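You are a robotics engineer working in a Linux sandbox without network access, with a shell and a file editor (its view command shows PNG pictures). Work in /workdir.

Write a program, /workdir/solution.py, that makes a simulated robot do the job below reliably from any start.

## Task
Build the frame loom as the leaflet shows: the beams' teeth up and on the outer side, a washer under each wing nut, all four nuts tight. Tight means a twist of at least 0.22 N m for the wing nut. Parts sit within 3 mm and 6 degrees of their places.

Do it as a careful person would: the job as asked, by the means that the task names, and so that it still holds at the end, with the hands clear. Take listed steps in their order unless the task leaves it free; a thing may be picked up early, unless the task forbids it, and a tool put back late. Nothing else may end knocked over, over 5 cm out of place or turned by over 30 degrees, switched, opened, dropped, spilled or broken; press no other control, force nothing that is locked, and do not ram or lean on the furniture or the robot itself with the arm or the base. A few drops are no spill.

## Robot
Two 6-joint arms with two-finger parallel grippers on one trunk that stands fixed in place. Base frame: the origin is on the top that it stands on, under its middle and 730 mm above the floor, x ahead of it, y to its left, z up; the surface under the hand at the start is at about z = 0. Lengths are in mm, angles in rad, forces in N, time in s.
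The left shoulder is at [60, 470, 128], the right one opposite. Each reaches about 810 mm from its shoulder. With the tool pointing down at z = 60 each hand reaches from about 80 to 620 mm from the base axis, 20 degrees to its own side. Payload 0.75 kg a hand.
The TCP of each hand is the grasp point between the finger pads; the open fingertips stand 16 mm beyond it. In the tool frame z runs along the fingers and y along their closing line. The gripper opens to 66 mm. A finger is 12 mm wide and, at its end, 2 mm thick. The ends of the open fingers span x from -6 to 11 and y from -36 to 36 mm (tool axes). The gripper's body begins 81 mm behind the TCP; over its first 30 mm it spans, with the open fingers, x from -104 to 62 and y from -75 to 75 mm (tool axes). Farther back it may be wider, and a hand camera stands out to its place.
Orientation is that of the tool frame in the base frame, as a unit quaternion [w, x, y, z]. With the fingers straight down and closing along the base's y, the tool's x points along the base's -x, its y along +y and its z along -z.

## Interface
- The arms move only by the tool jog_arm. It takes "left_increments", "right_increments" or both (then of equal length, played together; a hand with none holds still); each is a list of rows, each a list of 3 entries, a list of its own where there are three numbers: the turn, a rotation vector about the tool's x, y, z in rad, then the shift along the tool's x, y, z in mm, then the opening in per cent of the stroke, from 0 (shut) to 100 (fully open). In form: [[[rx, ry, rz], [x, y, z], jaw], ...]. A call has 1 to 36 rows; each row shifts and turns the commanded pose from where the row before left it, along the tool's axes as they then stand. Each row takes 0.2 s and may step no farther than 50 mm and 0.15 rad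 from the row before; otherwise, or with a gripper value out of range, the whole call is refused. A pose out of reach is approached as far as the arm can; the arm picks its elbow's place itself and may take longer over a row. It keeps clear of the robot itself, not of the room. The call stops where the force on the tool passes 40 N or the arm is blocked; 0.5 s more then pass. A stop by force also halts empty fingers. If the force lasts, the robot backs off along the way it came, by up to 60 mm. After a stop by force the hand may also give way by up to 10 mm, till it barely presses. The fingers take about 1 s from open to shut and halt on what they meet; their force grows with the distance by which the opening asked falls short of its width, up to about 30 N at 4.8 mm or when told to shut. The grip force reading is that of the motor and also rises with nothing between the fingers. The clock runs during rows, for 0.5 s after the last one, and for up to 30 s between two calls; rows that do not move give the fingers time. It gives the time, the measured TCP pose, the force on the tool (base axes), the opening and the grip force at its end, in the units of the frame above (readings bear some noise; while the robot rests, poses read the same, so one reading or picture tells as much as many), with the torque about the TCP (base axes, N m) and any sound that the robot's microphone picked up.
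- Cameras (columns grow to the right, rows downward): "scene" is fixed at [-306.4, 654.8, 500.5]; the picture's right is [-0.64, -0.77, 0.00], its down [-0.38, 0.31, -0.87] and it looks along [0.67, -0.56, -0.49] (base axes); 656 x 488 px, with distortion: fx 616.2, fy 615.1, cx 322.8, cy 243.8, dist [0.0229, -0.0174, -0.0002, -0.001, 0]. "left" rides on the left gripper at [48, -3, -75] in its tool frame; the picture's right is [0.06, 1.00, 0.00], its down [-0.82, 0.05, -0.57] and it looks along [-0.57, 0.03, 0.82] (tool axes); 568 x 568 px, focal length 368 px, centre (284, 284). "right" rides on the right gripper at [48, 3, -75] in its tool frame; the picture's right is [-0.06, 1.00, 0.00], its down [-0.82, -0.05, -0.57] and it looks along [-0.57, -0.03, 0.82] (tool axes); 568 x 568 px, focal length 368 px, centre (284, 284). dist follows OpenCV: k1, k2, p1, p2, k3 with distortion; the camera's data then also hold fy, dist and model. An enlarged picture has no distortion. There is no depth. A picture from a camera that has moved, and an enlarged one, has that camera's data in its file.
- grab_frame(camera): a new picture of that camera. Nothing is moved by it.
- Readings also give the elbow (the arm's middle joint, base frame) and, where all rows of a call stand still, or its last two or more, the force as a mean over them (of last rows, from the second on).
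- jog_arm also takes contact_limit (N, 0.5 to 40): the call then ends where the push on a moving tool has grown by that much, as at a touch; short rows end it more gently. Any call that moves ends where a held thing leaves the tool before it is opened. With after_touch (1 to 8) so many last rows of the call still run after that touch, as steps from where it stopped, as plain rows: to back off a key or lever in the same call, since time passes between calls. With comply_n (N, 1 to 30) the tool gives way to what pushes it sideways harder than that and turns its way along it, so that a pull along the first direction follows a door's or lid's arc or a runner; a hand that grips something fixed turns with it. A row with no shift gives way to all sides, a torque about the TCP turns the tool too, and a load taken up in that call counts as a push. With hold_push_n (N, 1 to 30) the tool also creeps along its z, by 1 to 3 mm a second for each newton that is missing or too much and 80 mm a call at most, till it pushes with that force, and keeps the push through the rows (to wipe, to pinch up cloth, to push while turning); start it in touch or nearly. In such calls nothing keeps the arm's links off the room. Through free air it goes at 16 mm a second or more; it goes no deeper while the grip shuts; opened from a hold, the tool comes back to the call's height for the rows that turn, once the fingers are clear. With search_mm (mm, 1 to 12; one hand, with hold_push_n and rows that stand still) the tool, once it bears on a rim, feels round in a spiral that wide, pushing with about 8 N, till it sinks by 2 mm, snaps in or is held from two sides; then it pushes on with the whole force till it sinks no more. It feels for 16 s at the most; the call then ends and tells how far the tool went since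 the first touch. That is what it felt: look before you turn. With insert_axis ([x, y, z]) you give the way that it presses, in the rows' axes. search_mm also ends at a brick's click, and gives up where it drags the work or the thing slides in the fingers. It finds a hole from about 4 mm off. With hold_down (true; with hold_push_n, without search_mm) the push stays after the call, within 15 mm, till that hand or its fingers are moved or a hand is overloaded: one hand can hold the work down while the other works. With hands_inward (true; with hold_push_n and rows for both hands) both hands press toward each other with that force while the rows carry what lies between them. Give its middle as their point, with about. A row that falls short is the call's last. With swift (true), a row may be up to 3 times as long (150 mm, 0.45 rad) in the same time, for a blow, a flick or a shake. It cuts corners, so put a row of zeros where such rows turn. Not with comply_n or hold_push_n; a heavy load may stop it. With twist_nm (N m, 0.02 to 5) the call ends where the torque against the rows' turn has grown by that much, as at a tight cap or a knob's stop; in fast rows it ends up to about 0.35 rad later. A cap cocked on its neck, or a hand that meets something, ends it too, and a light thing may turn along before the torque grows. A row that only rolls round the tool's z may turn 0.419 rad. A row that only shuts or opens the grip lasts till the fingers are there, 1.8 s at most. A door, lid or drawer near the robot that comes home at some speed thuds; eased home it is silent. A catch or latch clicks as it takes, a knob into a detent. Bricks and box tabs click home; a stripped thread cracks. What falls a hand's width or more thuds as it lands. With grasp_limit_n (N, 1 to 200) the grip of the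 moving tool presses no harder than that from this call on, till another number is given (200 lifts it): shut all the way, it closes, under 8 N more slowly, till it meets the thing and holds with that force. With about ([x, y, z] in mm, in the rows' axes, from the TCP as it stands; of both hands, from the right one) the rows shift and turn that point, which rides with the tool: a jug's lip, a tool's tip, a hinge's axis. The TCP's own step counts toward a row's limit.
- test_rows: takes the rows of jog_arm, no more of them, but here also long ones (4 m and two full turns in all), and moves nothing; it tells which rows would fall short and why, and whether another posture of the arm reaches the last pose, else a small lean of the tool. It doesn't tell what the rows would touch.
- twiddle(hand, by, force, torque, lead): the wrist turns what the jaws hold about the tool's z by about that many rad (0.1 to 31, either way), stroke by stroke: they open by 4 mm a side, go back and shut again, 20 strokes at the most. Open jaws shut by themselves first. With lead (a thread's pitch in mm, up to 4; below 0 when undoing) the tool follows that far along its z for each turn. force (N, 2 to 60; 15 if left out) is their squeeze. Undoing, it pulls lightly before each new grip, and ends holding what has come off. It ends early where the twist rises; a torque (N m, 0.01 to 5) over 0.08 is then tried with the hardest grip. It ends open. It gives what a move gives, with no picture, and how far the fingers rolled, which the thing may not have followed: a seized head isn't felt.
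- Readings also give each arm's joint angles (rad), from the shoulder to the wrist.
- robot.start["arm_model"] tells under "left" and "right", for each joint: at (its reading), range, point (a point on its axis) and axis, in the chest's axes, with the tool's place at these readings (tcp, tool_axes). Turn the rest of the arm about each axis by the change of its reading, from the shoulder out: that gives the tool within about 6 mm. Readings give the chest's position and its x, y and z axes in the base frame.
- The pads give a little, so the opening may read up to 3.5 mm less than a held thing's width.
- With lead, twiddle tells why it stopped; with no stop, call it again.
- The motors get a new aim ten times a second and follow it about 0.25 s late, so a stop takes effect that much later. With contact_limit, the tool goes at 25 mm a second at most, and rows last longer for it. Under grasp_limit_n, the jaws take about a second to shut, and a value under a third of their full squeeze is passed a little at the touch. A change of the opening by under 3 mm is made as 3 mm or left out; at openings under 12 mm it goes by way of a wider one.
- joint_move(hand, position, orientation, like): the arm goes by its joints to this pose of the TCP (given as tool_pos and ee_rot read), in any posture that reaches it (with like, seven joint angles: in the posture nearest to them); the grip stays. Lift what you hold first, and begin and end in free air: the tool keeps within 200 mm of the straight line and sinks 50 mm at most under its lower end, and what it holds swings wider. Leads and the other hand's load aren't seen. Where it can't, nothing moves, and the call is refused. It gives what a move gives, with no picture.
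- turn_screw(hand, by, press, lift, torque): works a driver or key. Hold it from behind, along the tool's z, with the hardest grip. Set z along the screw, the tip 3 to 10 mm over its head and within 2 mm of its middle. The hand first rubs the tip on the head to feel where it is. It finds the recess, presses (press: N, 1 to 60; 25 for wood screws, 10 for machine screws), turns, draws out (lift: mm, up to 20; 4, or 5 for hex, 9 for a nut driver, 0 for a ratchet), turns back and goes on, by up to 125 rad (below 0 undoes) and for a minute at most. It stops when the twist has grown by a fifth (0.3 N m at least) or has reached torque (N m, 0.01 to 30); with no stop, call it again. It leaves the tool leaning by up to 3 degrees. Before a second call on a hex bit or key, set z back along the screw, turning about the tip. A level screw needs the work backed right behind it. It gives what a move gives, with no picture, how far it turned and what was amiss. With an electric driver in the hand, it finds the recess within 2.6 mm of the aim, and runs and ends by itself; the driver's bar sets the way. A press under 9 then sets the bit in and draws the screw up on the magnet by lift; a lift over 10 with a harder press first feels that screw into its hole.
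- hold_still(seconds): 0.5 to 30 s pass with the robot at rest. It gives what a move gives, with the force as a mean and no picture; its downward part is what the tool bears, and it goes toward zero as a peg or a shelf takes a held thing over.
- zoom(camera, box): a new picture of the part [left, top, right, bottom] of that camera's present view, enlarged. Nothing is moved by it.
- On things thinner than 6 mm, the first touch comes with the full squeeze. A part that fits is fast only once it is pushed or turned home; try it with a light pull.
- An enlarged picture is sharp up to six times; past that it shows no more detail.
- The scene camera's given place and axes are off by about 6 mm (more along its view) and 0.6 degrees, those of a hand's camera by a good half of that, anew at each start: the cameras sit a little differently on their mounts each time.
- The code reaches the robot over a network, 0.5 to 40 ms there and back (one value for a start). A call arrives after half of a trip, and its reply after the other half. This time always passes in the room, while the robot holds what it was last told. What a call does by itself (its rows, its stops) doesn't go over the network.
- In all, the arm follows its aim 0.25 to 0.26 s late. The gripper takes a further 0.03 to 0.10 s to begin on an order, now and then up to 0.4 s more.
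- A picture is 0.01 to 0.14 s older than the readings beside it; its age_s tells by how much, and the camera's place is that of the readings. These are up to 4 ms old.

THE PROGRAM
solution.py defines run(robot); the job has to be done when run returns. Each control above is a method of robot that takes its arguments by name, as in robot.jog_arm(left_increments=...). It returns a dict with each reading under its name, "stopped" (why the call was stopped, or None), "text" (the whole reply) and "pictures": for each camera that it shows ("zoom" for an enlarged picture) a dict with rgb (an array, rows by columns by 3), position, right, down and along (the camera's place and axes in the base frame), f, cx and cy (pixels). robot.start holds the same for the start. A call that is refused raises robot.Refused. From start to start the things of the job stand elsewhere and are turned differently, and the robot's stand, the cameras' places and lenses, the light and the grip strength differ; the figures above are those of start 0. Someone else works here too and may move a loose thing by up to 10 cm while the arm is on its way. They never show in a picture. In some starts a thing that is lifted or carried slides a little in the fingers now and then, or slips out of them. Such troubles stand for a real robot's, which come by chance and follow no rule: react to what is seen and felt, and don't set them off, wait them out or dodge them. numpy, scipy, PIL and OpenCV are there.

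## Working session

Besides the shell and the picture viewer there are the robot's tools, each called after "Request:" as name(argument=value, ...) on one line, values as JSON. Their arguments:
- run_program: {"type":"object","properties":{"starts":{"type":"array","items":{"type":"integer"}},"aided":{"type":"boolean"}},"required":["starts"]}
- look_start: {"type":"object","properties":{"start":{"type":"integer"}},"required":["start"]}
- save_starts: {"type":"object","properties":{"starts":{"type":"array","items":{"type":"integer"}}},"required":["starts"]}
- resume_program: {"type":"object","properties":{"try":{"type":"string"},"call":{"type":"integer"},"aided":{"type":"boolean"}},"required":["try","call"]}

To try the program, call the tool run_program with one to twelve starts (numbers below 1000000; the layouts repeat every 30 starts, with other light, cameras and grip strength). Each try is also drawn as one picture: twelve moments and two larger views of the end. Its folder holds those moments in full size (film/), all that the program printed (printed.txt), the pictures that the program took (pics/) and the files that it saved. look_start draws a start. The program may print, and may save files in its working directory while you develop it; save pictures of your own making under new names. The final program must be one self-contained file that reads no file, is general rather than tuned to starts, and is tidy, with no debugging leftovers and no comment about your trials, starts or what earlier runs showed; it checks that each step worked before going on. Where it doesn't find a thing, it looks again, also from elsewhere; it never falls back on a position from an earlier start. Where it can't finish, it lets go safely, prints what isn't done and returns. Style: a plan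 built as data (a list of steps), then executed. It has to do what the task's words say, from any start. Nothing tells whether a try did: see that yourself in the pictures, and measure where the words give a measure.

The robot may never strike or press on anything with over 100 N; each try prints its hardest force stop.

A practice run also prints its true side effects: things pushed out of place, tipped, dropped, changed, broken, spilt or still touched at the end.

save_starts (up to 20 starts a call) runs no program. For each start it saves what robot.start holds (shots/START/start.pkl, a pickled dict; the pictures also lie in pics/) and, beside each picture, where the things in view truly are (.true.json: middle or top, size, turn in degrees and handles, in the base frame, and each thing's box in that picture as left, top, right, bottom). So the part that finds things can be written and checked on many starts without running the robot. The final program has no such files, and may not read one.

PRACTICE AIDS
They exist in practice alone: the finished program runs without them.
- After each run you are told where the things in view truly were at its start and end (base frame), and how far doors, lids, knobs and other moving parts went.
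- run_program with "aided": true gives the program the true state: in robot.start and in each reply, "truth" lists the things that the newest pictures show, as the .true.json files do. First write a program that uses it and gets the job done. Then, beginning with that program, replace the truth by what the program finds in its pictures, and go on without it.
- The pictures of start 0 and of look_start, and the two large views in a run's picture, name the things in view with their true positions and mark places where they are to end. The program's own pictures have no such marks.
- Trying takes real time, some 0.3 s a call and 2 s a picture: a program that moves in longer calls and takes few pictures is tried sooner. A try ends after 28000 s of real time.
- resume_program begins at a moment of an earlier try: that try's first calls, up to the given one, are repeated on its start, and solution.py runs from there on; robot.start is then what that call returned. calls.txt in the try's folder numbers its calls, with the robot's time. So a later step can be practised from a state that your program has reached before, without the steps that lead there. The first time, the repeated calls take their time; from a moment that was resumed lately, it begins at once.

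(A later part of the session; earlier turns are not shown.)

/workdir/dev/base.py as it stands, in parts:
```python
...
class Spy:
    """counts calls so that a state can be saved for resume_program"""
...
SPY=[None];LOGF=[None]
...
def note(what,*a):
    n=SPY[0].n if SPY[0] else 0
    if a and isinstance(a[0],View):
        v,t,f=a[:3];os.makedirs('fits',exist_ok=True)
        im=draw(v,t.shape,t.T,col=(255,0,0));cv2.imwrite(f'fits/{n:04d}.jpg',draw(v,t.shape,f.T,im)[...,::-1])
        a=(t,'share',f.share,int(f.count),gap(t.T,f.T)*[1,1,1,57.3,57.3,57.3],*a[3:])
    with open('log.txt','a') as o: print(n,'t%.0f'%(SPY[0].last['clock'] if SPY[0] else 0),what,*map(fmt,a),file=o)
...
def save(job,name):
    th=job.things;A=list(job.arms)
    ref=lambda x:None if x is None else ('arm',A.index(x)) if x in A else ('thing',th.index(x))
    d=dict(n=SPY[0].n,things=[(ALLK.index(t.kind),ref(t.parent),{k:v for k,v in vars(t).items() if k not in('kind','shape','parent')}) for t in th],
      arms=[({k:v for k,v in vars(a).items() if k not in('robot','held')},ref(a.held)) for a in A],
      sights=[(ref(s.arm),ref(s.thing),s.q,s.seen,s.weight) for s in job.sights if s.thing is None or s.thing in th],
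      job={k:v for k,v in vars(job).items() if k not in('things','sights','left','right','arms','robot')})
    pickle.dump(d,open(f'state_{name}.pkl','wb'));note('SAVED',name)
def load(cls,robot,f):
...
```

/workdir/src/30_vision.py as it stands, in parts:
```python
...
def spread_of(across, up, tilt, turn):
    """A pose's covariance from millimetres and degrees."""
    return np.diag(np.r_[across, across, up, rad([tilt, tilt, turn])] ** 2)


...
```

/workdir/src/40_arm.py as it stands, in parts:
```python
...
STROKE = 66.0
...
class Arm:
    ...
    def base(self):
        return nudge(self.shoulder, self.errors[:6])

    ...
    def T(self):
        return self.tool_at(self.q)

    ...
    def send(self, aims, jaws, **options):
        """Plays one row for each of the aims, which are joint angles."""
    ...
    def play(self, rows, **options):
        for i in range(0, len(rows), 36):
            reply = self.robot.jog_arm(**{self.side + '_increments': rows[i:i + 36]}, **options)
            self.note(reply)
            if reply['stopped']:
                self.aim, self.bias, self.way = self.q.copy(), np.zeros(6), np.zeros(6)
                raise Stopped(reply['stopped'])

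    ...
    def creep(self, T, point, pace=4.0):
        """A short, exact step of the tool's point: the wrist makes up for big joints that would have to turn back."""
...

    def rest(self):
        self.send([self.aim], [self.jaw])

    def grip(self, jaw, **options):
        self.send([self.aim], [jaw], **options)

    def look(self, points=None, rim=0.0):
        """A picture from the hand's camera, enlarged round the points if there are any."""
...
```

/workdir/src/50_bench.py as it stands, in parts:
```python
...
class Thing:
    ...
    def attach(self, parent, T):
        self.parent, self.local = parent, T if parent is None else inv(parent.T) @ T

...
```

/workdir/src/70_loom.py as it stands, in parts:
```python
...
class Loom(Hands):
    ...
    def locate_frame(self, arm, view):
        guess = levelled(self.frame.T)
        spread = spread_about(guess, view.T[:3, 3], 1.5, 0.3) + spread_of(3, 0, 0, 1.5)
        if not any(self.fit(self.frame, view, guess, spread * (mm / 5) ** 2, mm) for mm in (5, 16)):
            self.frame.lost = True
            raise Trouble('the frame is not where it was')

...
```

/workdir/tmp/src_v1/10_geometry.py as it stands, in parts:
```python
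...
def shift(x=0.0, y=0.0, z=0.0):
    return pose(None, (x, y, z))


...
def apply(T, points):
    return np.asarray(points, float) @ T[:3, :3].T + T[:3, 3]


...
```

Request:
resume_program(try="018_start1", call=284)

```text
start 1: the program ran to its end; ended at 517 s after 80 calls; force stops 0; side effects: frame washer0 is still touched; frame nut1 is still touched; picture: runs/019_start1/film.png
truly, at the start (base frame, mm): loom frame middle [372.0, 112.0, 23.0], turned -94.0 degrees; warp beam middle [399.0, 312.0, 12.0], turned -87.0 degrees; warp beam middle [502.0, 377.0, 12.0], turned 83.0 degrees; washer middle [344.0, -128.0, 17.0], turned 90.0 degrees; washer middle [388.0, -128.0, 17.0], turned 90.0 degrees; washer middle [432.0, -128.0, 17.0], turned 90.0 degrees; washer middle [476.0, -128.0, 17.0], turned 90.0 degrees; heddle block middle [202.0, -67.0, 20.0], turned 84.0 degrees; heddle block middle [199.0, 16.0, 20.0], turned -13.0 degrees; heddle bar middle [358.0, 476.0, 12.0], turned 66.0 degrees; lease stick middle [122.0, 204.0, 5.0], turned 164.0 degrees; wing nut middle [296.0, -125.0, 7.0], turned -48.0 degrees; wing nut middle [389.0, -75.0, 7.0], turned 178.0 degrees; wing nut middle [254.0, -219.0, 7.0], turned 10.0 degrees; parts board middle [410.0, -160.0, 8.0], turned -90.0 degrees; leaflet middle [635.0, 98.0, 133.0], turned -91.0 degrees
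truly, at the end (base frame, mm): loom frame middle [349.0, 197.0, 23.0], turned -106.0 degrees; warp beam middle [385.0, 321.0, 32.0], turned 74.0 degrees; warp beam middle [313.0, 72.0, 32.0], turned -106.0 degrees; washer middle [303.0, 345.0, 37.0], turned 142.0 degrees; washer middle [388.0, -128.0, 17.0], turned 90.0 degrees; washer middle [432.0, -128.0, 17.0], turned 90.0 degrees; washer middle [476.0, -128.0, 17.0], turned 90.0 degrees; heddle block middle [202.0, -67.0, 20.0], turned 84.0 degrees; heddle block middle [199.0, 16.0, 20.0], turned -13.0 degrees; heddle bar middle [358.0, 476.0, 12.0], turned 66.0 degrees; lease stick middle [122.0, 204.0, 5.0], turned 164.0 degrees; wing nut middle [296.0, -125.0, 7.0], turned -48.0 degrees; wing nut middle [304.0, 345.0, 46.0], turned -80.0 degrees; wing nut middle [254.0, -219.0, 7.0], turned 10.0 degrees; wing nut middle [189.0, -174.0, 7.0], turned -7.0 degrees; kit box left lid wing middle [259.0, -546.0, 2.0], turned to 0.0 degrees (shut 90.0, open 0.0)
truly, parts that move: kit box left lid wing turns from 90 (shut) to 0 (open) degrees: 0 at the start, 0 to 0 on the way, 0 at the end; kit box lid flap turns from 90 (shut) to 0 (open) degrees: 0 at the start, 0 to 0 on the way, 0 at the end; kit box lid turns from 90 (shut) to 0 (open) degrees: 0 at the start, 0 to 0 on the way, 0 at the end
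clock: 494.9
left_tool_pos: [302.1, 342.0, 54.0]
left_ee_rot: [0.003, 0.151, 0.988, -0.007]
left_force: [-0.4, 0.3, 0.2]
left_torque: [-0.04, -0.02, -0.15]
left_opening: 11.9
left_grasp_force: 33.4
left_joint angles: [0.478, -0.094, 0.0, 2.302, 0.014, 0.925, 0.166]
left_elbow: [88.1, 456.1, 432.0]
right_tool_pos: [261.6, -475.5, 228.6]
right_ee_rot: [0.022, -0.009, 1.0, -0.012]
right_force: [-0.7, -0.1, 0.4]
right_torque: [0.01, 0.0, 0.03]
right_opening: 28.6
right_grasp_force: 0.1
right_joint angles: [-0.003, -0.553, 0.0, 2.079, -0.023, 1.573, -0.023]
right_elbow: [-47.0, -470.1, 415.2]
left joints allow a turn about the tool's z of: [3.142, -2.793]
chest position: [0.1, 0.1, 128.0]
chest axes: [[1.0, 0.0, 0.0], [0.0, 1.0, 0.0], [0.0, 0.0, 1.0]]
stopped in row 6 (left hand): the torque grew by the amount asked; the commanded pose is now the measured one
clock: 517.1
left_tool_pos: [303.3, 342.5, 54.0]
left_ee_rot: [0.006, 0.795, 0.607, -0.003]
left_force: [0.7, 0.2, 0.3]
left_torque: [0.04, -0.21, 0.3]
left_opening: 12.2
left_grasp_force: 33.3
left_joint angles: [0.475, -0.091, 0.0, 2.3, 0.014, 0.925, -1.372]
left_elbow: [87.9, 454.9, 432.0]
right_tool_pos: [261.6, -475.5, 228.6]
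right_ee_rot: [0.022, -0.009, 1.0, -0.012]
right_force: [-0.5, 1.9, -0.4]
right_torque: [0.04, -0.01, 0.01]
right_opening: 28.6
right_grasp_force: 0.1
right_joint angles: [-0.003, -0.553, 0.0, 2.079, -0.023, 1.573, -0.023]
right_elbow: [-47.0, -470.1, 415.2]
left joints allow a turn about the tool's z of: [1.571, -4.363]
chest position: [0.1, 0.1, 128.0]
chest axes: [[1.0, 0.0, 0.0], [0.0, 1.0, 0.0], [0.0, 0.0, 1.0]]
```

```bash
cd /workdir && grep -v "travel" runs/019_start1/log.txt | cut -c1-150
```

```text
286 t358   creep [0.00 0.00 -0.36 0.00 0.00 0.00] -> [-0.54 0.43 2.35 0.02 -0.12 0.01] lag [-0.15 0.29 0.34 0.43 0.01 0.35] [1.00 1.00 1.00 -1.00 -1.0
286 t358 up tip [0.21 0.11 40.97] q5 138.12 lag 0.35 F [0.90 -0.10 1.50] M [-0.02 0.01 0.00] open 41.90 None None
288 t362 gripped tip [0.66 -1.56 38.79] q5 -41.14 lag -0.39 F [1.50 0.60 1.60] M [0.01 0.04 -0.03] open 12.70 None None
289 t368 stroke tip [0.54 -2.19 38.40] q5 138.01 lag 0.46 F [0.10 -1.20 -0.10] M [-0.08 -0.06 0.04] open 12.70 None None
292 t372 gripped tip [0.30 -2.22 37.90] q5 -41.26 lag -0.28 F [0.70 -0.70 2.30] M [-0.01 0.03 0.01] open 12.70 None None
293 t378 stroke tip [0.98 -3.98 37.63] q5 137.52 lag 0.95 F [-1.20 -0.30 0.90] M [-0.06 -0.05 0.08] open 12.70 None None
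296 t382 gripped tip [0.74 -4.20 37.93] q5 -41.18 lag -0.35 F [-1.20 0.20 0.10] M [-0.01 -0.04 -0.02] open 12.70 None None
297 t391 stroke tip [0.27 -2.47 37.71] q5 138.02 lag 0.45 F [0.60 -1.00 0.00] M [0.00 0.03 0.07] open 11.90 None None
300 t396 gripped tip [0.79 -3.67 37.93] q5 -41.51 lag -0.02 F [-0.80 0.00 0.40] M [-0.01 0.03 0.05] open 12.20 None None
301 t404 stroke tip [0.98 -4.12 37.84] q5 137.58 lag 0.89 F [-2.20 0.80 1.40] M [-0.01 -0.09 0.16] open 12.20 None None
304 t408 gripped tip [0.76 -3.95 37.83] q5 -41.16 lag -0.37 F [-0.20 0.20 1.70] M [-0.03 -0.03 -0.05] open 12.20 None None
305 t416 stroke tip [0.49 -3.50 37.74] q5 137.36 lag 1.10 F [-1.80 -1.40 -0.60] M [-0.03 -0.01 0.12] open 11.90 None None
308 t420 gripped tip [0.68 -3.80 38.04] q5 -41.19 lag -0.34 F [-0.70 0.50 0.90] M [0.03 -0.03 0.00] open 11.90 None None
309 t428 stroke tip [0.10 -2.92 37.92] q5 137.62 lag 0.85 F [-0.50 -1.10 0.80] M [-0.02 -0.14 0.07] open 11.90 None None
312 t432 gripped tip [0.78 -3.98 37.73] q5 -41.52 lag -0.01 F [-1.40 1.90 0.40] M [-0.01 -0.05 -0.01] open 11.90 None None
313 t441 stroke tip [0.14 -2.85 37.72] q5 137.87 lag 0.60 F [-0.70 0.40 0.70] M [-0.04 -0.20 0.07] open 11.90 None None
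316 t445 gripped tip [0.55 -3.18 37.83] q5 -41.54 lag 0.01 F [0.30 -1.10 0.10] M [-0.07 -0.03 0.05] open 11.90 None None
317 t452 stroke tip [0.32 -2.95 37.72] q5 137.23 lag 1.24 F [1.40 -0.80 -0.20] M [-0.01 -0.17 0.11] open 11.90 None None
320 t456 gripped tip [0.14 -2.35 37.72] q5 -41.87 lag 0.34 F [-0.40 1.30 3.90] M [-0.08 -0.04 -0.03] open 12.20 None None
321 t464 stroke tip [0.56 -3.59 37.83] q5 137.85 lag 0.62 F [-1.00 0.60 0.60] M [-0.01 -0.16 0.09] open 12.20 None None
324 t468 gripped tip [0.69 -3.15 37.72] q5 -41.30 lag -0.23 F [0.40 -0.80 0.80] M [-0.10 -0.03 -0.03] open 11.90 None None
325 t476 stroke tip [0.09 -2.72 37.71] q5 137.78 lag 0.68 F [0.50 -1.10 -0.10] M [-0.07 -0.09 0.08] open 11.90 None None
328 t481 gripped tip [0.34 -3.55 37.73] q5 -41.63 lag 0.10 F [0.10 -0.40 -0.10] M [-0.01 -0.02 0.03] open 11.90 None None
329 t488 stroke tip [-0.01 -3.20 37.63] q5 137.27 lag 1.20 F [0.10 -0.30 0.20] M [-0.05 -0.04 0.13] open 11.90 None None
332 t492 gripped tip [0.44 -3.66 37.74] q5 -41.36 lag -0.17 F [-0.70 -0.50 -0.10] M [-0.02 -0.01 -0.04] open 11.90 None None
333 t495 stop tip [-0.02 -3.61 37.73] q5 -9.55 lag 0.00 F [-0.40 0.30 0.20] M [-0.04 -0.02 -0.15] open 11.90 stopped in row 6 (left hand): the torque 
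333 t495 SAVED seated
334 t496 tight tip [0.02 -3.75 37.64] q5 -7.65 lag 1.10 F [-1.20 -0.20 1.00] M [-0.02 -0.03 0.13] open 11.90 None None
335 t496 tight tip [0.02 -3.22 37.63] q5 -4.70 lag 1.15 F [-0.30 0.40 3.50] M [-0.03 0.03 0.21] open 11.90 None None
336 t497 tight tip [0.01 -3.32 37.64] q5 -1.91 lag 1.36 F [-0.50 -0.60 2.90] M [0.01 -0.16 0.19] open 11.90 None None
337 t498 tight tip [-0.16 -3.25 37.65] q5 0.67 lag 1.78 F [0.20 0.30 3.80] M [0.00 0.13 0.24] open 11.90 None None
338 t499 tight tip [-0.13 -3.13 37.63] q5 4.14 lag 1.31 F [-0.80 0.50 0.30] M [0.04 -0.11 0.19] open 11.90 None None
339 t499 tight tip [-0.13 -3.14 37.63] q5 7.03 lag 1.42 F [0.80 0.40 -0.30] M [-0.01 -0.22 0.16] open 11.90 None None
340 t500 tight tip [-0.17 -3.14 37.64] q5 10.03 lag 1.41 F [0.40 0.70 0.60] M [0.09 -0.18 0.15] open 11.90 None None
341 t501 tight tip [-0.17 -3.14 37.64] q5 13.06 lag 1.39 F [-0.60 0.40 0.40] M [0.11 -0.18 0.17] open 11.90 None None
342 t502 tight tip [-0.26 -3.21 37.65] q5 16.05 lag 1.39 F [0.00 -0.30 0.40] M [0.06 -0.18 0.18] open 11.90 None None
343 t502 tight tip [-0.27 -3.27 37.65] q5 18.86 lag 1.59 F [-0.60 0.30 -0.20] M [0.00 -0.15 0.19] open 11.90 None None
344 t503 tight tip [-0.28 -3.30 37.66] q5 22.01 lag 1.43 F [-0.80 0.80 -0.40] M [0.02 -0.15 0.22] open 11.90 None None
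345 t504 tight tip [-0.34 -3.22 37.64] q5 24.78 lag 1.66 F [-0.10 -0.40 -0.10] M [-0.07 0.04 0.24] open 11.90 None None
346 t504 tight tip [-0.48 -3.07 37.55] q5 27.92 lag 1.53 F [0.00 0.90 -1.30] M [0.03 -0.18 0.21] open 11.90 None None
347 t505 tight tip [-0.65 -2.99 37.55] q5 30.76 lag 1.68 F [2.00 0.20 -0.40] M [0.07 0.04 0.26] open 11.90 None None
348 t506 tight tip [-0.59 -2.98 37.54] q5 33.99 lag 1.46 F [0.40 -0.70 0.50] M [-0.02 -0.18 0.17] open 11.90 None None
349 t507 tight tip [-0.68 -2.78 37.54] q5 36.53 lag 1.92 F [0.10 -1.50 0.80] M [0.04 -0.05 0.37] open 12.20 None None
350 t508 tight tip [-0.68 -2.79 37.54] q5 40.11 lag 1.33 F [0.40 1.20 0.60] M [0.09 -0.23 0.26] open 12.20 None None
351 t508 tight tip [-0.70 -2.70 37.54] q5 43.13 lag 1.32 F [-0.40 0.10 -0.60] M [0.08 -0.21 0.24] open 12.20 None None
352 t509 tight tip [-0.70 -2.70 37.65] q5 46.01 lag 1.44 F [0.30 0.20 0.50] M [-0.01 -0.21 0.28] open 12.20 None None
353 t510 tight tip [-0.72 -2.66 37.64] q5 48.76 lag 1.69 F [0.30 0.20 -0.50] M [-0.03 -0.21 0.22] open 12.20 None None
354 t510 tight tip [-0.73 -2.70 37.65] q5 52.00 lag 1.44 F [-0.10 0.20 -0.20] M [0.02 -0.19 0.24] open 12.20 None None
355 t511 tight tip [-0.81 -2.66 37.65] q5 55.06 lag 1.39 F [0.40 0.20 0.20] M [0.02 -0.12 0.21] open 12.20 None None
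356 t512 tight tip [-0.83 -2.61 37.64] q5 58.05 lag 1.40 F [-0.10 0.90 0.30] M [0.03 -0.19 0.28] open 12.20 None None
357 t513 tight tip [-0.82 -2.62 37.64] q5 60.99 lag 1.46 F [0.00 0.20 0.20] M [-0.01 -0.14 0.26] open 12.20 None None
358 t513 tight tip [-0.84 -2.65 37.65] q5 63.87 lag 1.58 F [0.10 0.90 0.00] M [0.03 -0.19 0.28] open 12.20 None None
359 t514 tight tip [-0.82 -2.63 37.64] q5 66.78 lag 1.67 F [0.10 0.00 0.40] M [0.06 -0.16 0.25] open 12.20 None None
360 t515 tight tip [-0.81 -2.64 37.64] q5 69.96 lag 1.49 F [1.00 -0.60 -0.70] M [-0.01 -0.17 0.31] open 12.20 None None
361 t516 tight tip [-0.81 -2.65 37.75] q5 72.82 lag 1.62 F [-0.40 -0.60 0.20] M [0.04 -0.25 0.36] open 12.20 None None
362 t516 tight tip [-0.78 -2.63 37.74] q5 75.76 lag 1.69 F [0.90 -0.30 -0.30] M [0.08 -0.19 0.34] open 12.20 None None
363 t517 tight tip [-0.84 -2.63 37.75] q5 78.48 lag 1.96 F [0.70 0.20 0.30] M [0.04 -0.21 0.30] open 12.20 None None
364 t517 fit frame share 0.97 215 [-1.93 1.00 -0.26 0.16 -0.18 0.07]
```

```bash
cd /workdir && python3 - <<'E'
p='src/40_arm.py';s=open(p).read()
s=s.replace('''    def rest(self):
''','''    def settle(self):
        """Takes the lead off the joints, which would else sink slowly on."""
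        self.way = np.zeros(6)
        self.send([np.r_[(self.q + self.bias)[:5], self.aim[5]]], [self.jaw])

    def roll(self, angle, pace=0.4, **options):
        """Turns the last joint alone."""
        n = int(abs(angle) / pace) + 1
        self.aim = self.aim + angle * np.eye(6)[5]
        self.play([[[0, 0, angle / n], [0, 0, 0], 100 * self.jaw / STROKE]] * n, **options)

    def rest(self):
''')
open(p,'w').write(s)
E
cat > dev/x020.py <<'E'
exec(open('/workdir/dev/base.py').read())
def run(robot):
    robot=SPY[0]=Spy(robot);job=load(Loom,robot,'/workdir/runs/018_start1/state_rolled.pkl');L=job.left;F=job.frame
    nut=L.held
    def tip(): return apply(inv(F.T)@L.T,(0,0,16))-[*BOLTS[0],0]
    def state(tag):
        r=robot.last
        note(tag,'tip',tip(),'q5',deg(L.q[5]),'lag',deg(L.aim-L.q)[5],'F',np.array(r['left_force']),'Mz',r['left_torque'][2],'open',L.opening,r['stopped'] or '',r.get('sound') or '')
    def centre():
        e=F.T[:3,:3]@(np.array([0,0,42.5])-tip())
        if norm(e)>.7: L.creep(shift(*e)@L.T,TIP);L.settle()
    L.settle();L.grip(42);L.held=None;nut.attach(F,nut.T)
    for i in range(17):
        L.roll(-np.pi);centre()
        if i>8:
            v=L.look(apply(nut.T,nut.shape.tips),30);job.locate_frame(L,v);job.fit(nut,v,nut.T,spread_of(1,1,1,20),4);note('NUT',nut.local)
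            save(job,'s%d'%i)
        L.grip(0);state('gripped')
        if i<9: L.roll(np.pi)
        else:
            for k in range(9):
                L.roll(np.pi/9,.12);state('turn')
                if 'crack' in robot.last['text']: print(robot.last['text'])
        state('stroke');L.grip(42)
        if deg(L.aim-L.q)[5]>9: break
E
cp dev/x020.py solution.py
```

```text
(no output)
```

Request:
resume_program(try="018_start1", call=284)

```text
start 1: the program crashed; ended at 485 s after 105 calls; force stops 0; side effects: frame stick is still touched; picture: runs/020_start1/film.png
truly, at the start (base frame, mm): loom frame middle [372.0, 112.0, 23.0], turned -94.0 degrees; warp beam middle [399.0, 312.0, 12.0], turned -87.0 degrees; warp beam middle [502.0, 377.0, 12.0], turned 83.0 degrees; washer middle [344.0, -128.0, 17.0], turned 90.0 degrees; washer middle [388.0, -128.0, 17.0], turned 90.0 degrees; washer middle [432.0, -128.0, 17.0], turned 90.0 degrees; washer middle [476.0, -128.0, 17.0], turned 90.0 degrees; heddle block middle [202.0, -67.0, 20.0], turned 84.0 degrees; heddle block middle [199.0, 16.0, 20.0], turned -13.0 degrees; heddle bar middle [358.0, 476.0, 12.0], turned 66.0 degrees; lease stick middle [122.0, 204.0, 5.0], turned 164.0 degrees; wing nut middle [296.0, -125.0, 7.0], turned -48.0 degrees; wing nut middle [389.0, -75.0, 7.0], turned 178.0 degrees; wing nut middle [254.0, -219.0, 7.0], turned 10.0 degrees; parts board middle [410.0, -160.0, 8.0], turned -90.0 degrees; leaflet middle [635.0, 98.0, 133.0], turned -91.0 degrees
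truly, at the end (base frame, mm): loom frame middle [180.0, 252.0, 23.0], turned -178.0 degrees; warp beam middle [310.0, 257.0, 31.0], turned 2.0 degrees; warp beam middle [50.0, 248.0, 32.0], turned -178.0 degrees; washer middle [306.0, 341.0, 37.0], turned 100.0 degrees; washer middle [388.0, -128.0, 17.0], turned 90.0 degrees; washer middle [432.0, -128.0, 17.0], turned 90.0 degrees; washer middle [476.0, -128.0, 17.0], turned 90.0 degrees; heddle block middle [199.0, 16.0, 20.0], turned -13.0 degrees; heddle bar middle [358.0, 476.0, 12.0], turned 66.0 degrees; lease stick middle [40.0, 356.0, 5.0], turned 92.0 degrees; wing nut middle [296.0, -125.0, 7.0], turned -48.0 degrees; wing nut middle [307.0, 341.0, 46.0], turned -130.0 degrees; wing nut middle [254.0, -219.0, 7.0], turned 10.0 degrees; wing nut middle [189.0, -174.0, 7.0], turned -7.0 degrees; kit box left lid wing middle [259.0, -546.0, 2.0], turned to 0.0 degrees (shut 90.0, open 0.0); kit box lid flap middle [370.0, -458.0, 2.0], turned to 0.0 degrees (shut 90.0, open 0.0)
truly, parts that move: kit box left lid wing turns from 90 (shut) to 0 (open) degrees: 0 at the start, 0 to 0 on the way, 0 at the end; kit box lid flap turns from 90 (shut) to 0 (open) degrees: 0 at the start, 0 to 0 on the way, 0 at the end
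Traceback (most recent call last):
  File "solution.py", line 16, in run
    v=L.look(apply(nut.T,nut.shape.tips),30);job.locate_frame(L,v);job.fit(nut,v,nut.T,spread_of(1,1,1,20),4);note('NUT',nut.local)
                                             ~~~~~~~~~~~~~~~~^^^^^
  File "/workdir/src/70_loom.py", line 86, in locate_frame
    raise Trouble('the frame is not where it was')
<run_path>.Trouble: the frame is not where it was
```

```bash
cd /workdir && grep -v "travel" runs/020_start1/log.txt | cut -c1-135 | sed 's/ tip / /; s/ open / /'
```

```text
288 t362   creep [-0.16 0.59 -0.96 0.00 0.00 0.00] -> [0.12 0.28 1.21 -0.09 -0.24 -0.11] lag [0.14 0.22 0.26 0.50 0.14 -0.09] [1.00 1.0
290 t364 gripped [0.22 -0.39 40.60] q5 -41.18 lag -0.01 F [-0.60 0.10 -0.20] Mz 0.00 12.70  
291 t366 stroke [0.29 -0.26 40.40] q5 137.99 lag 0.82 F [1.30 0.40 -0.90] Mz 0.05 12.70  
294 t370   creep [-0.41 1.08 2.03 0.00 0.00 0.00] -> [1.84 -0.90 1.73 -0.29 -0.60 -0.46] lag [0.19 -0.67 -0.23 0.48 0.13 -0.28] [1.00 -
296 t372 gripped [0.55 -1.86 41.02] q5 -40.43 lag -0.35 F [-0.10 0.10 2.30] Mz 0.04 12.70  
297 t374 stroke [0.27 -1.44 40.72] q5 138.96 lag 0.26 F [0.20 -1.10 -0.50] Mz 0.04 12.70  
300 t378   creep [2.57 -0.91 2.03 0.00 0.00 0.00] -> [0.76 0.09 2.03 -0.13 0.00 -0.58] lag [0.41 0.32 -0.76 0.24 0.39 0.25] [1.00 1.00 
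302 t380 gripped [0.24 -0.61 40.46] q5 -40.69 lag 0.24 F [-1.70 1.70 1.90] Mz 0.02 12.70  
303 t382 stroke [0.47 -0.98 40.29] q5 138.60 lag 0.95 F [-1.50 2.10 2.80] Mz 0.11 12.20  
306 t386   creep [1.39 0.12 2.31 0.00 0.00 0.00] -> [0.71 0.10 0.99 -0.11 -0.12 -0.35] lag [0.28 -0.36 -0.61 0.44 0.12 0.06] [1.00 -1.0
308 t388 gripped [0.12 -0.59 41.51] q5 -40.10 lag 0.06 F [-2.00 0.60 1.10] Mz 0.04 11.90  
309 t390 stroke [1.11 0.69 40.97] q5 139.53 lag 0.43 F [1.30 -0.50 1.30] Mz 0.07 11.90  
312 t394   creep [1.14 0.34 1.18 0.00 0.00 0.00] -> [0.83 0.22 0.57 -0.12 -0.00 -0.24] lag [0.38 0.11 -0.59 0.36 0.11 0.03] [1.00 0.00 
314 t396 gripped [0.90 0.05 41.90] q5 -39.28 lag -0.34 F [0.30 -0.40 1.90] Mz 0.01 12.20  
315 t398 stroke [0.33 -0.20 41.73] q5 139.81 lag 0.57 F [-0.80 1.30 -0.10] Mz 0.08 12.20  
318 t402   creep [0.50 0.79 0.88 0.00 0.00 0.00] -> [1.01 0.33 0.54 -0.23 -0.13 -0.23] lag [0.46 -0.34 -0.53 0.28 0.21 0.10] [1.00 -1.0
320 t404 gripped [0.44 -0.72 41.95] q5 -39.13 lag -0.05 F [-0.90 0.50 0.80] Mz 0.07 11.90  
321 t406 stroke [0.91 0.42 41.31] q5 140.24 lag 0.58 F [1.20 -0.70 -0.30] Mz 0.04 11.90  
324 t410   creep [2.14 0.47 1.33 0.00 0.00 0.00] -> [0.94 -0.19 1.13 -0.01 0.01 -0.46] lag [0.29 0.56 -0.93 0.48 0.45 -0.22] [1.00 1.00
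326 t412 gripped [0.50 -0.18 40.74] q5 -38.54 lag -0.10 F [-0.40 0.80 0.30] Mz 0.00 12.20  
327 t414 stroke [-0.69 -1.30 41.10] q5 140.91 lag 0.45 F [-0.70 1.20 -0.80] Mz 0.06 12.20  
330 t418   creep [1.61 0.58 1.52 0.00 0.00 0.00] -> [0.92 -0.86 0.62 -0.01 0.01 -0.58] lag [0.11 0.19 -0.74 0.67 0.20 -0.47] [1.00 0.00
332 t420 gripped [-0.82 -0.75 41.87] q5 -37.57 lag -0.56 F [-1.40 1.90 1.40] Mz -0.01 11.90  
333 t422 stroke [0.02 0.11 41.47] q5 140.82 lag 1.06 F [1.20 -1.10 0.30] Mz 0.06 11.90  
336 t427   creep [1.83 -0.19 0.99 0.00 0.00 0.00] -> [1.02 -0.35 1.27 -0.24 -0.01 -0.11] lag [0.58 0.42 -0.72 0.13 0.19 0.40] [1.00 1.0
338 t429 gripped [0.05 -0.73 41.12] q5 -37.80 lag 0.07 F [0.70 0.60 -0.20] Mz 0.05 12.20  
339 t431 stroke [0.06 -0.93 40.93] q5 141.59 lag 0.67 F [-0.50 1.80 -1.20] Mz 0.06 12.20  
342 t435   creep [1.30 -0.55 1.55 0.00 0.00 0.00] -> [1.39 -0.39 2.59 -0.22 -0.35 -0.34] lag [0.29 0.17 -0.73 0.26 0.26 -0.01] [1.00 1.
344 t436 fit frame share 1.00 73 [-0.59 0.32 0.34 0.01 -0.33 -0.37]
344 t436 fit wing nut share 0.75 123 [1.15 -0.35 -3.30 -0.51 0.84 17.99]
344 t436 NUT (-129.8 -84.9 38.5|-0.2 -0.7 -41.0)
344 t436 SAVED s9
345 t437 gripped [0.71 -0.65 39.98] q5 -37.42 lag -0.03 F [-0.80 0.00 2.60] Mz 0.01 12.20  
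346 t438 turn [0.49 -0.69 39.88] q5 -18.02 lag 0.57 F [-0.80 -0.50 1.90] Mz 0.10 11.90  
347 t439 turn [0.35 -0.66 39.77] q5 1.53 lag 1.02 F [0.20 -0.40 0.20] Mz 0.07 11.90  
348 t440 turn [-0.23 -0.94 40.09] q5 21.64 lag 0.91 F [0.60 1.00 0.30] Mz 0.06 11.90  
349 t442 turn [-0.32 -0.89 39.98] q5 42.16 lag 0.39 F [-0.10 0.00 0.30] Mz 0.08 11.90  
350 t443 turn [-0.32 -0.75 39.89] q5 61.79 lag 0.76 F [0.40 0.30 -0.10] Mz 0.08 11.90  
351 t444 turn [-0.34 -0.56 39.79] q5 81.72 lag 0.83 F [-0.70 1.70 0.70] Mz 0.06 12.20  
352 t445 turn [-0.14 -0.48 39.77] q5 101.81 lag 0.74 F [0.10 0.30 0.50] Mz 0.05 12.20  
353 t446 turn [-0.01 -0.47 39.67] q5 122.18 lag 0.37 F [-0.40 0.30 0.20] Mz 0.06 12.20  
354 t447 turn [0.21 -0.51 39.67] q5 142.25 lag 0.30 F [0.80 1.10 0.60] Mz 0.07 12.20  
354 t447 stroke [0.21 -0.51 39.67] q5 142.25 lag 0.30 F [0.80 1.10 0.60] Mz 0.07 12.20  
357 t451   creep [1.01 0.45 2.91 0.00 0.00 0.00] -> [1.67 -0.07 1.87 -0.11 -0.23 -0.23] lag [0.28 -0.50 -0.65 0.42 0.29 -0.18] [1.00 -1
359 t452 fit frame share 0.98 65 [-0.39 -0.40 0.01 -0.01 0.00 0.09]
359 t452 fit wing nut share 0.68 116 [0.18 0.08 -0.99 0.44 0.28 -2.00]
359 t452 NUT (-130.0 -84.8 37.5|-0.7 -0.5 -43.0)
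359 t452 SAVED s10
360 t453 gripped [0.17 -0.28 40.82] q5 -36.82 lag -0.19 F [0.10 0.40 1.60] Mz -0.01 12.20  
361 t454 turn [0.04 -0.31 40.73] q5 -17.29 lag 0.28 F [-0.20 -0.20 1.10] Mz 0.08 11.90  
362 t456 turn [-0.11 -0.35 40.75] q5 2.30 lag 0.69 F [-0.90 0.00 1.40] Mz 0.09 11.90  
363 t457 turn [-0.18 -0.37 40.64] q5 22.61 lag 0.38 F [-0.30 -0.50 0.40] Mz 0.07 11.90  
364 t458 turn [-0.34 -0.29 40.64] q5 42.48 lag 0.51 F [-0.60 0.00 2.00] Mz 0.09 11.90  
365 t459 turn [-0.35 -0.19 40.64] q5 62.38 lag 0.61 F [-2.00 0.50 0.30] Mz 0.06 11.90  
366 t460 turn [-0.41 -0.08 40.54] q5 82.58 lag 0.41 F [-0.30 -0.20 0.70] Mz 0.06 12.20  
367 t461 turn [-0.31 0.05 40.53] q5 102.54 lag 0.45 F [-0.30 0.80 -0.30] Mz 0.08 12.20  
368 t463 turn [-0.29 0.18 40.44] q5 122.44 lag 0.55 F [-0.30 -0.40 0.30] Mz 0.08 12.20  
369 t464 turn [-0.16 0.20 40.43] q5 142.67 lag 0.32 F [-0.20 0.50 0.20] Mz 0.13 12.20  
369 t464 stroke [-0.16 0.20 40.43] q5 142.67 lag 0.32 F [-0.20 0.50 0.20] Mz 0.13 12.20  
372 t468   creep [0.64 0.24 2.16 0.00 0.00 0.00] -> [1.49 -1.21 1.90 -0.22 -0.23 -0.23] lag [0.17 -0.47 -0.71 0.41 0.34 -0.58] [1.00 -1
374 t469 fit frame share 1.00 67 [-0.05 -0.02 0.09 0.00 -0.01 0.02]
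374 t469 fit wing nut share 0.76 128 [0.03 0.02 -0.61 -0.09 0.12 -0.31]
374 t469 NUT (-130.0 -84.7 36.9|-0.8 -0.7 -43.3)
374 t469 SAVED s11
375 t470 gripped [-0.23 -1.41 40.38] q5 -36.03 lag -0.62 F [-0.70 1.70 0.40] Mz 0.02 12.20  
376 t471 turn [-0.63 -1.31 40.39] q5 -17.33 lag 0.68 F [0.10 0.00 -0.10] Mz 0.20 11.90  
377 t472 turn [-0.87 -0.92 40.29] q5 2.67 lag 0.68 F [0.60 1.50 1.40] Mz 0.27 12.20  
378 t473 turn [-1.01 -0.78 40.19] q5 21.95 lag 1.40 F [0.40 -0.30 -1.20] Mz 0.53 12.40  
379 t474 turn [-2.49 -0.26 40.08] q5 42.60 lag 0.75 F [1.00 0.60 0.10] Mz 0.45 12.40  
380 t476 turn [-3.28 0.15 39.98] q5 62.17 lag 1.18 F [0.20 2.20 -1.20] Mz 0.39 12.40  
381 t477 turn [-2.80 0.49 40.07] q5 82.24 lag 1.11 F [-0.60 0.30 -0.30] Mz 0.56 12.40  
382 t478 turn [-3.04 0.52 40.17] q5 102.16 lag 1.19 F [0.10 1.40 1.10] Mz 0.49 12.40  
383 t479 turn [-1.29 0.38 40.44] q5 121.47 lag 1.88 F [1.80 -1.60 -0.30] Mz 0.84 13.00  
384 t480 turn [2.21 -0.31 40.33] q5 141.74 lag 1.61 F [-1.20 -2.50 3.10] Mz 0.93 15.40  
384 t480 stroke [2.21 -0.31 40.33] q5 141.74 lag 1.61 F [-1.20 -2.50 3.10] Mz 0.93 15.40  
387 t484   creep [0.21 -0.47 2.23 0.00 0.00 0.00] -> [1.21 -0.92 1.29 -0.25 -0.10 -0.69] lag [-0.15 -0.37 -0.65 0.20 0.46 -0.58] [-1.00
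389 t485 fit frame share 0.10 6 [0.51 -3.30 1.31 -0.06 -0.01 0.19]
389 t485 fit frame share 0.02 2 [-1.99 -5.15 1.29 -0.08 0.03 1.95]
```

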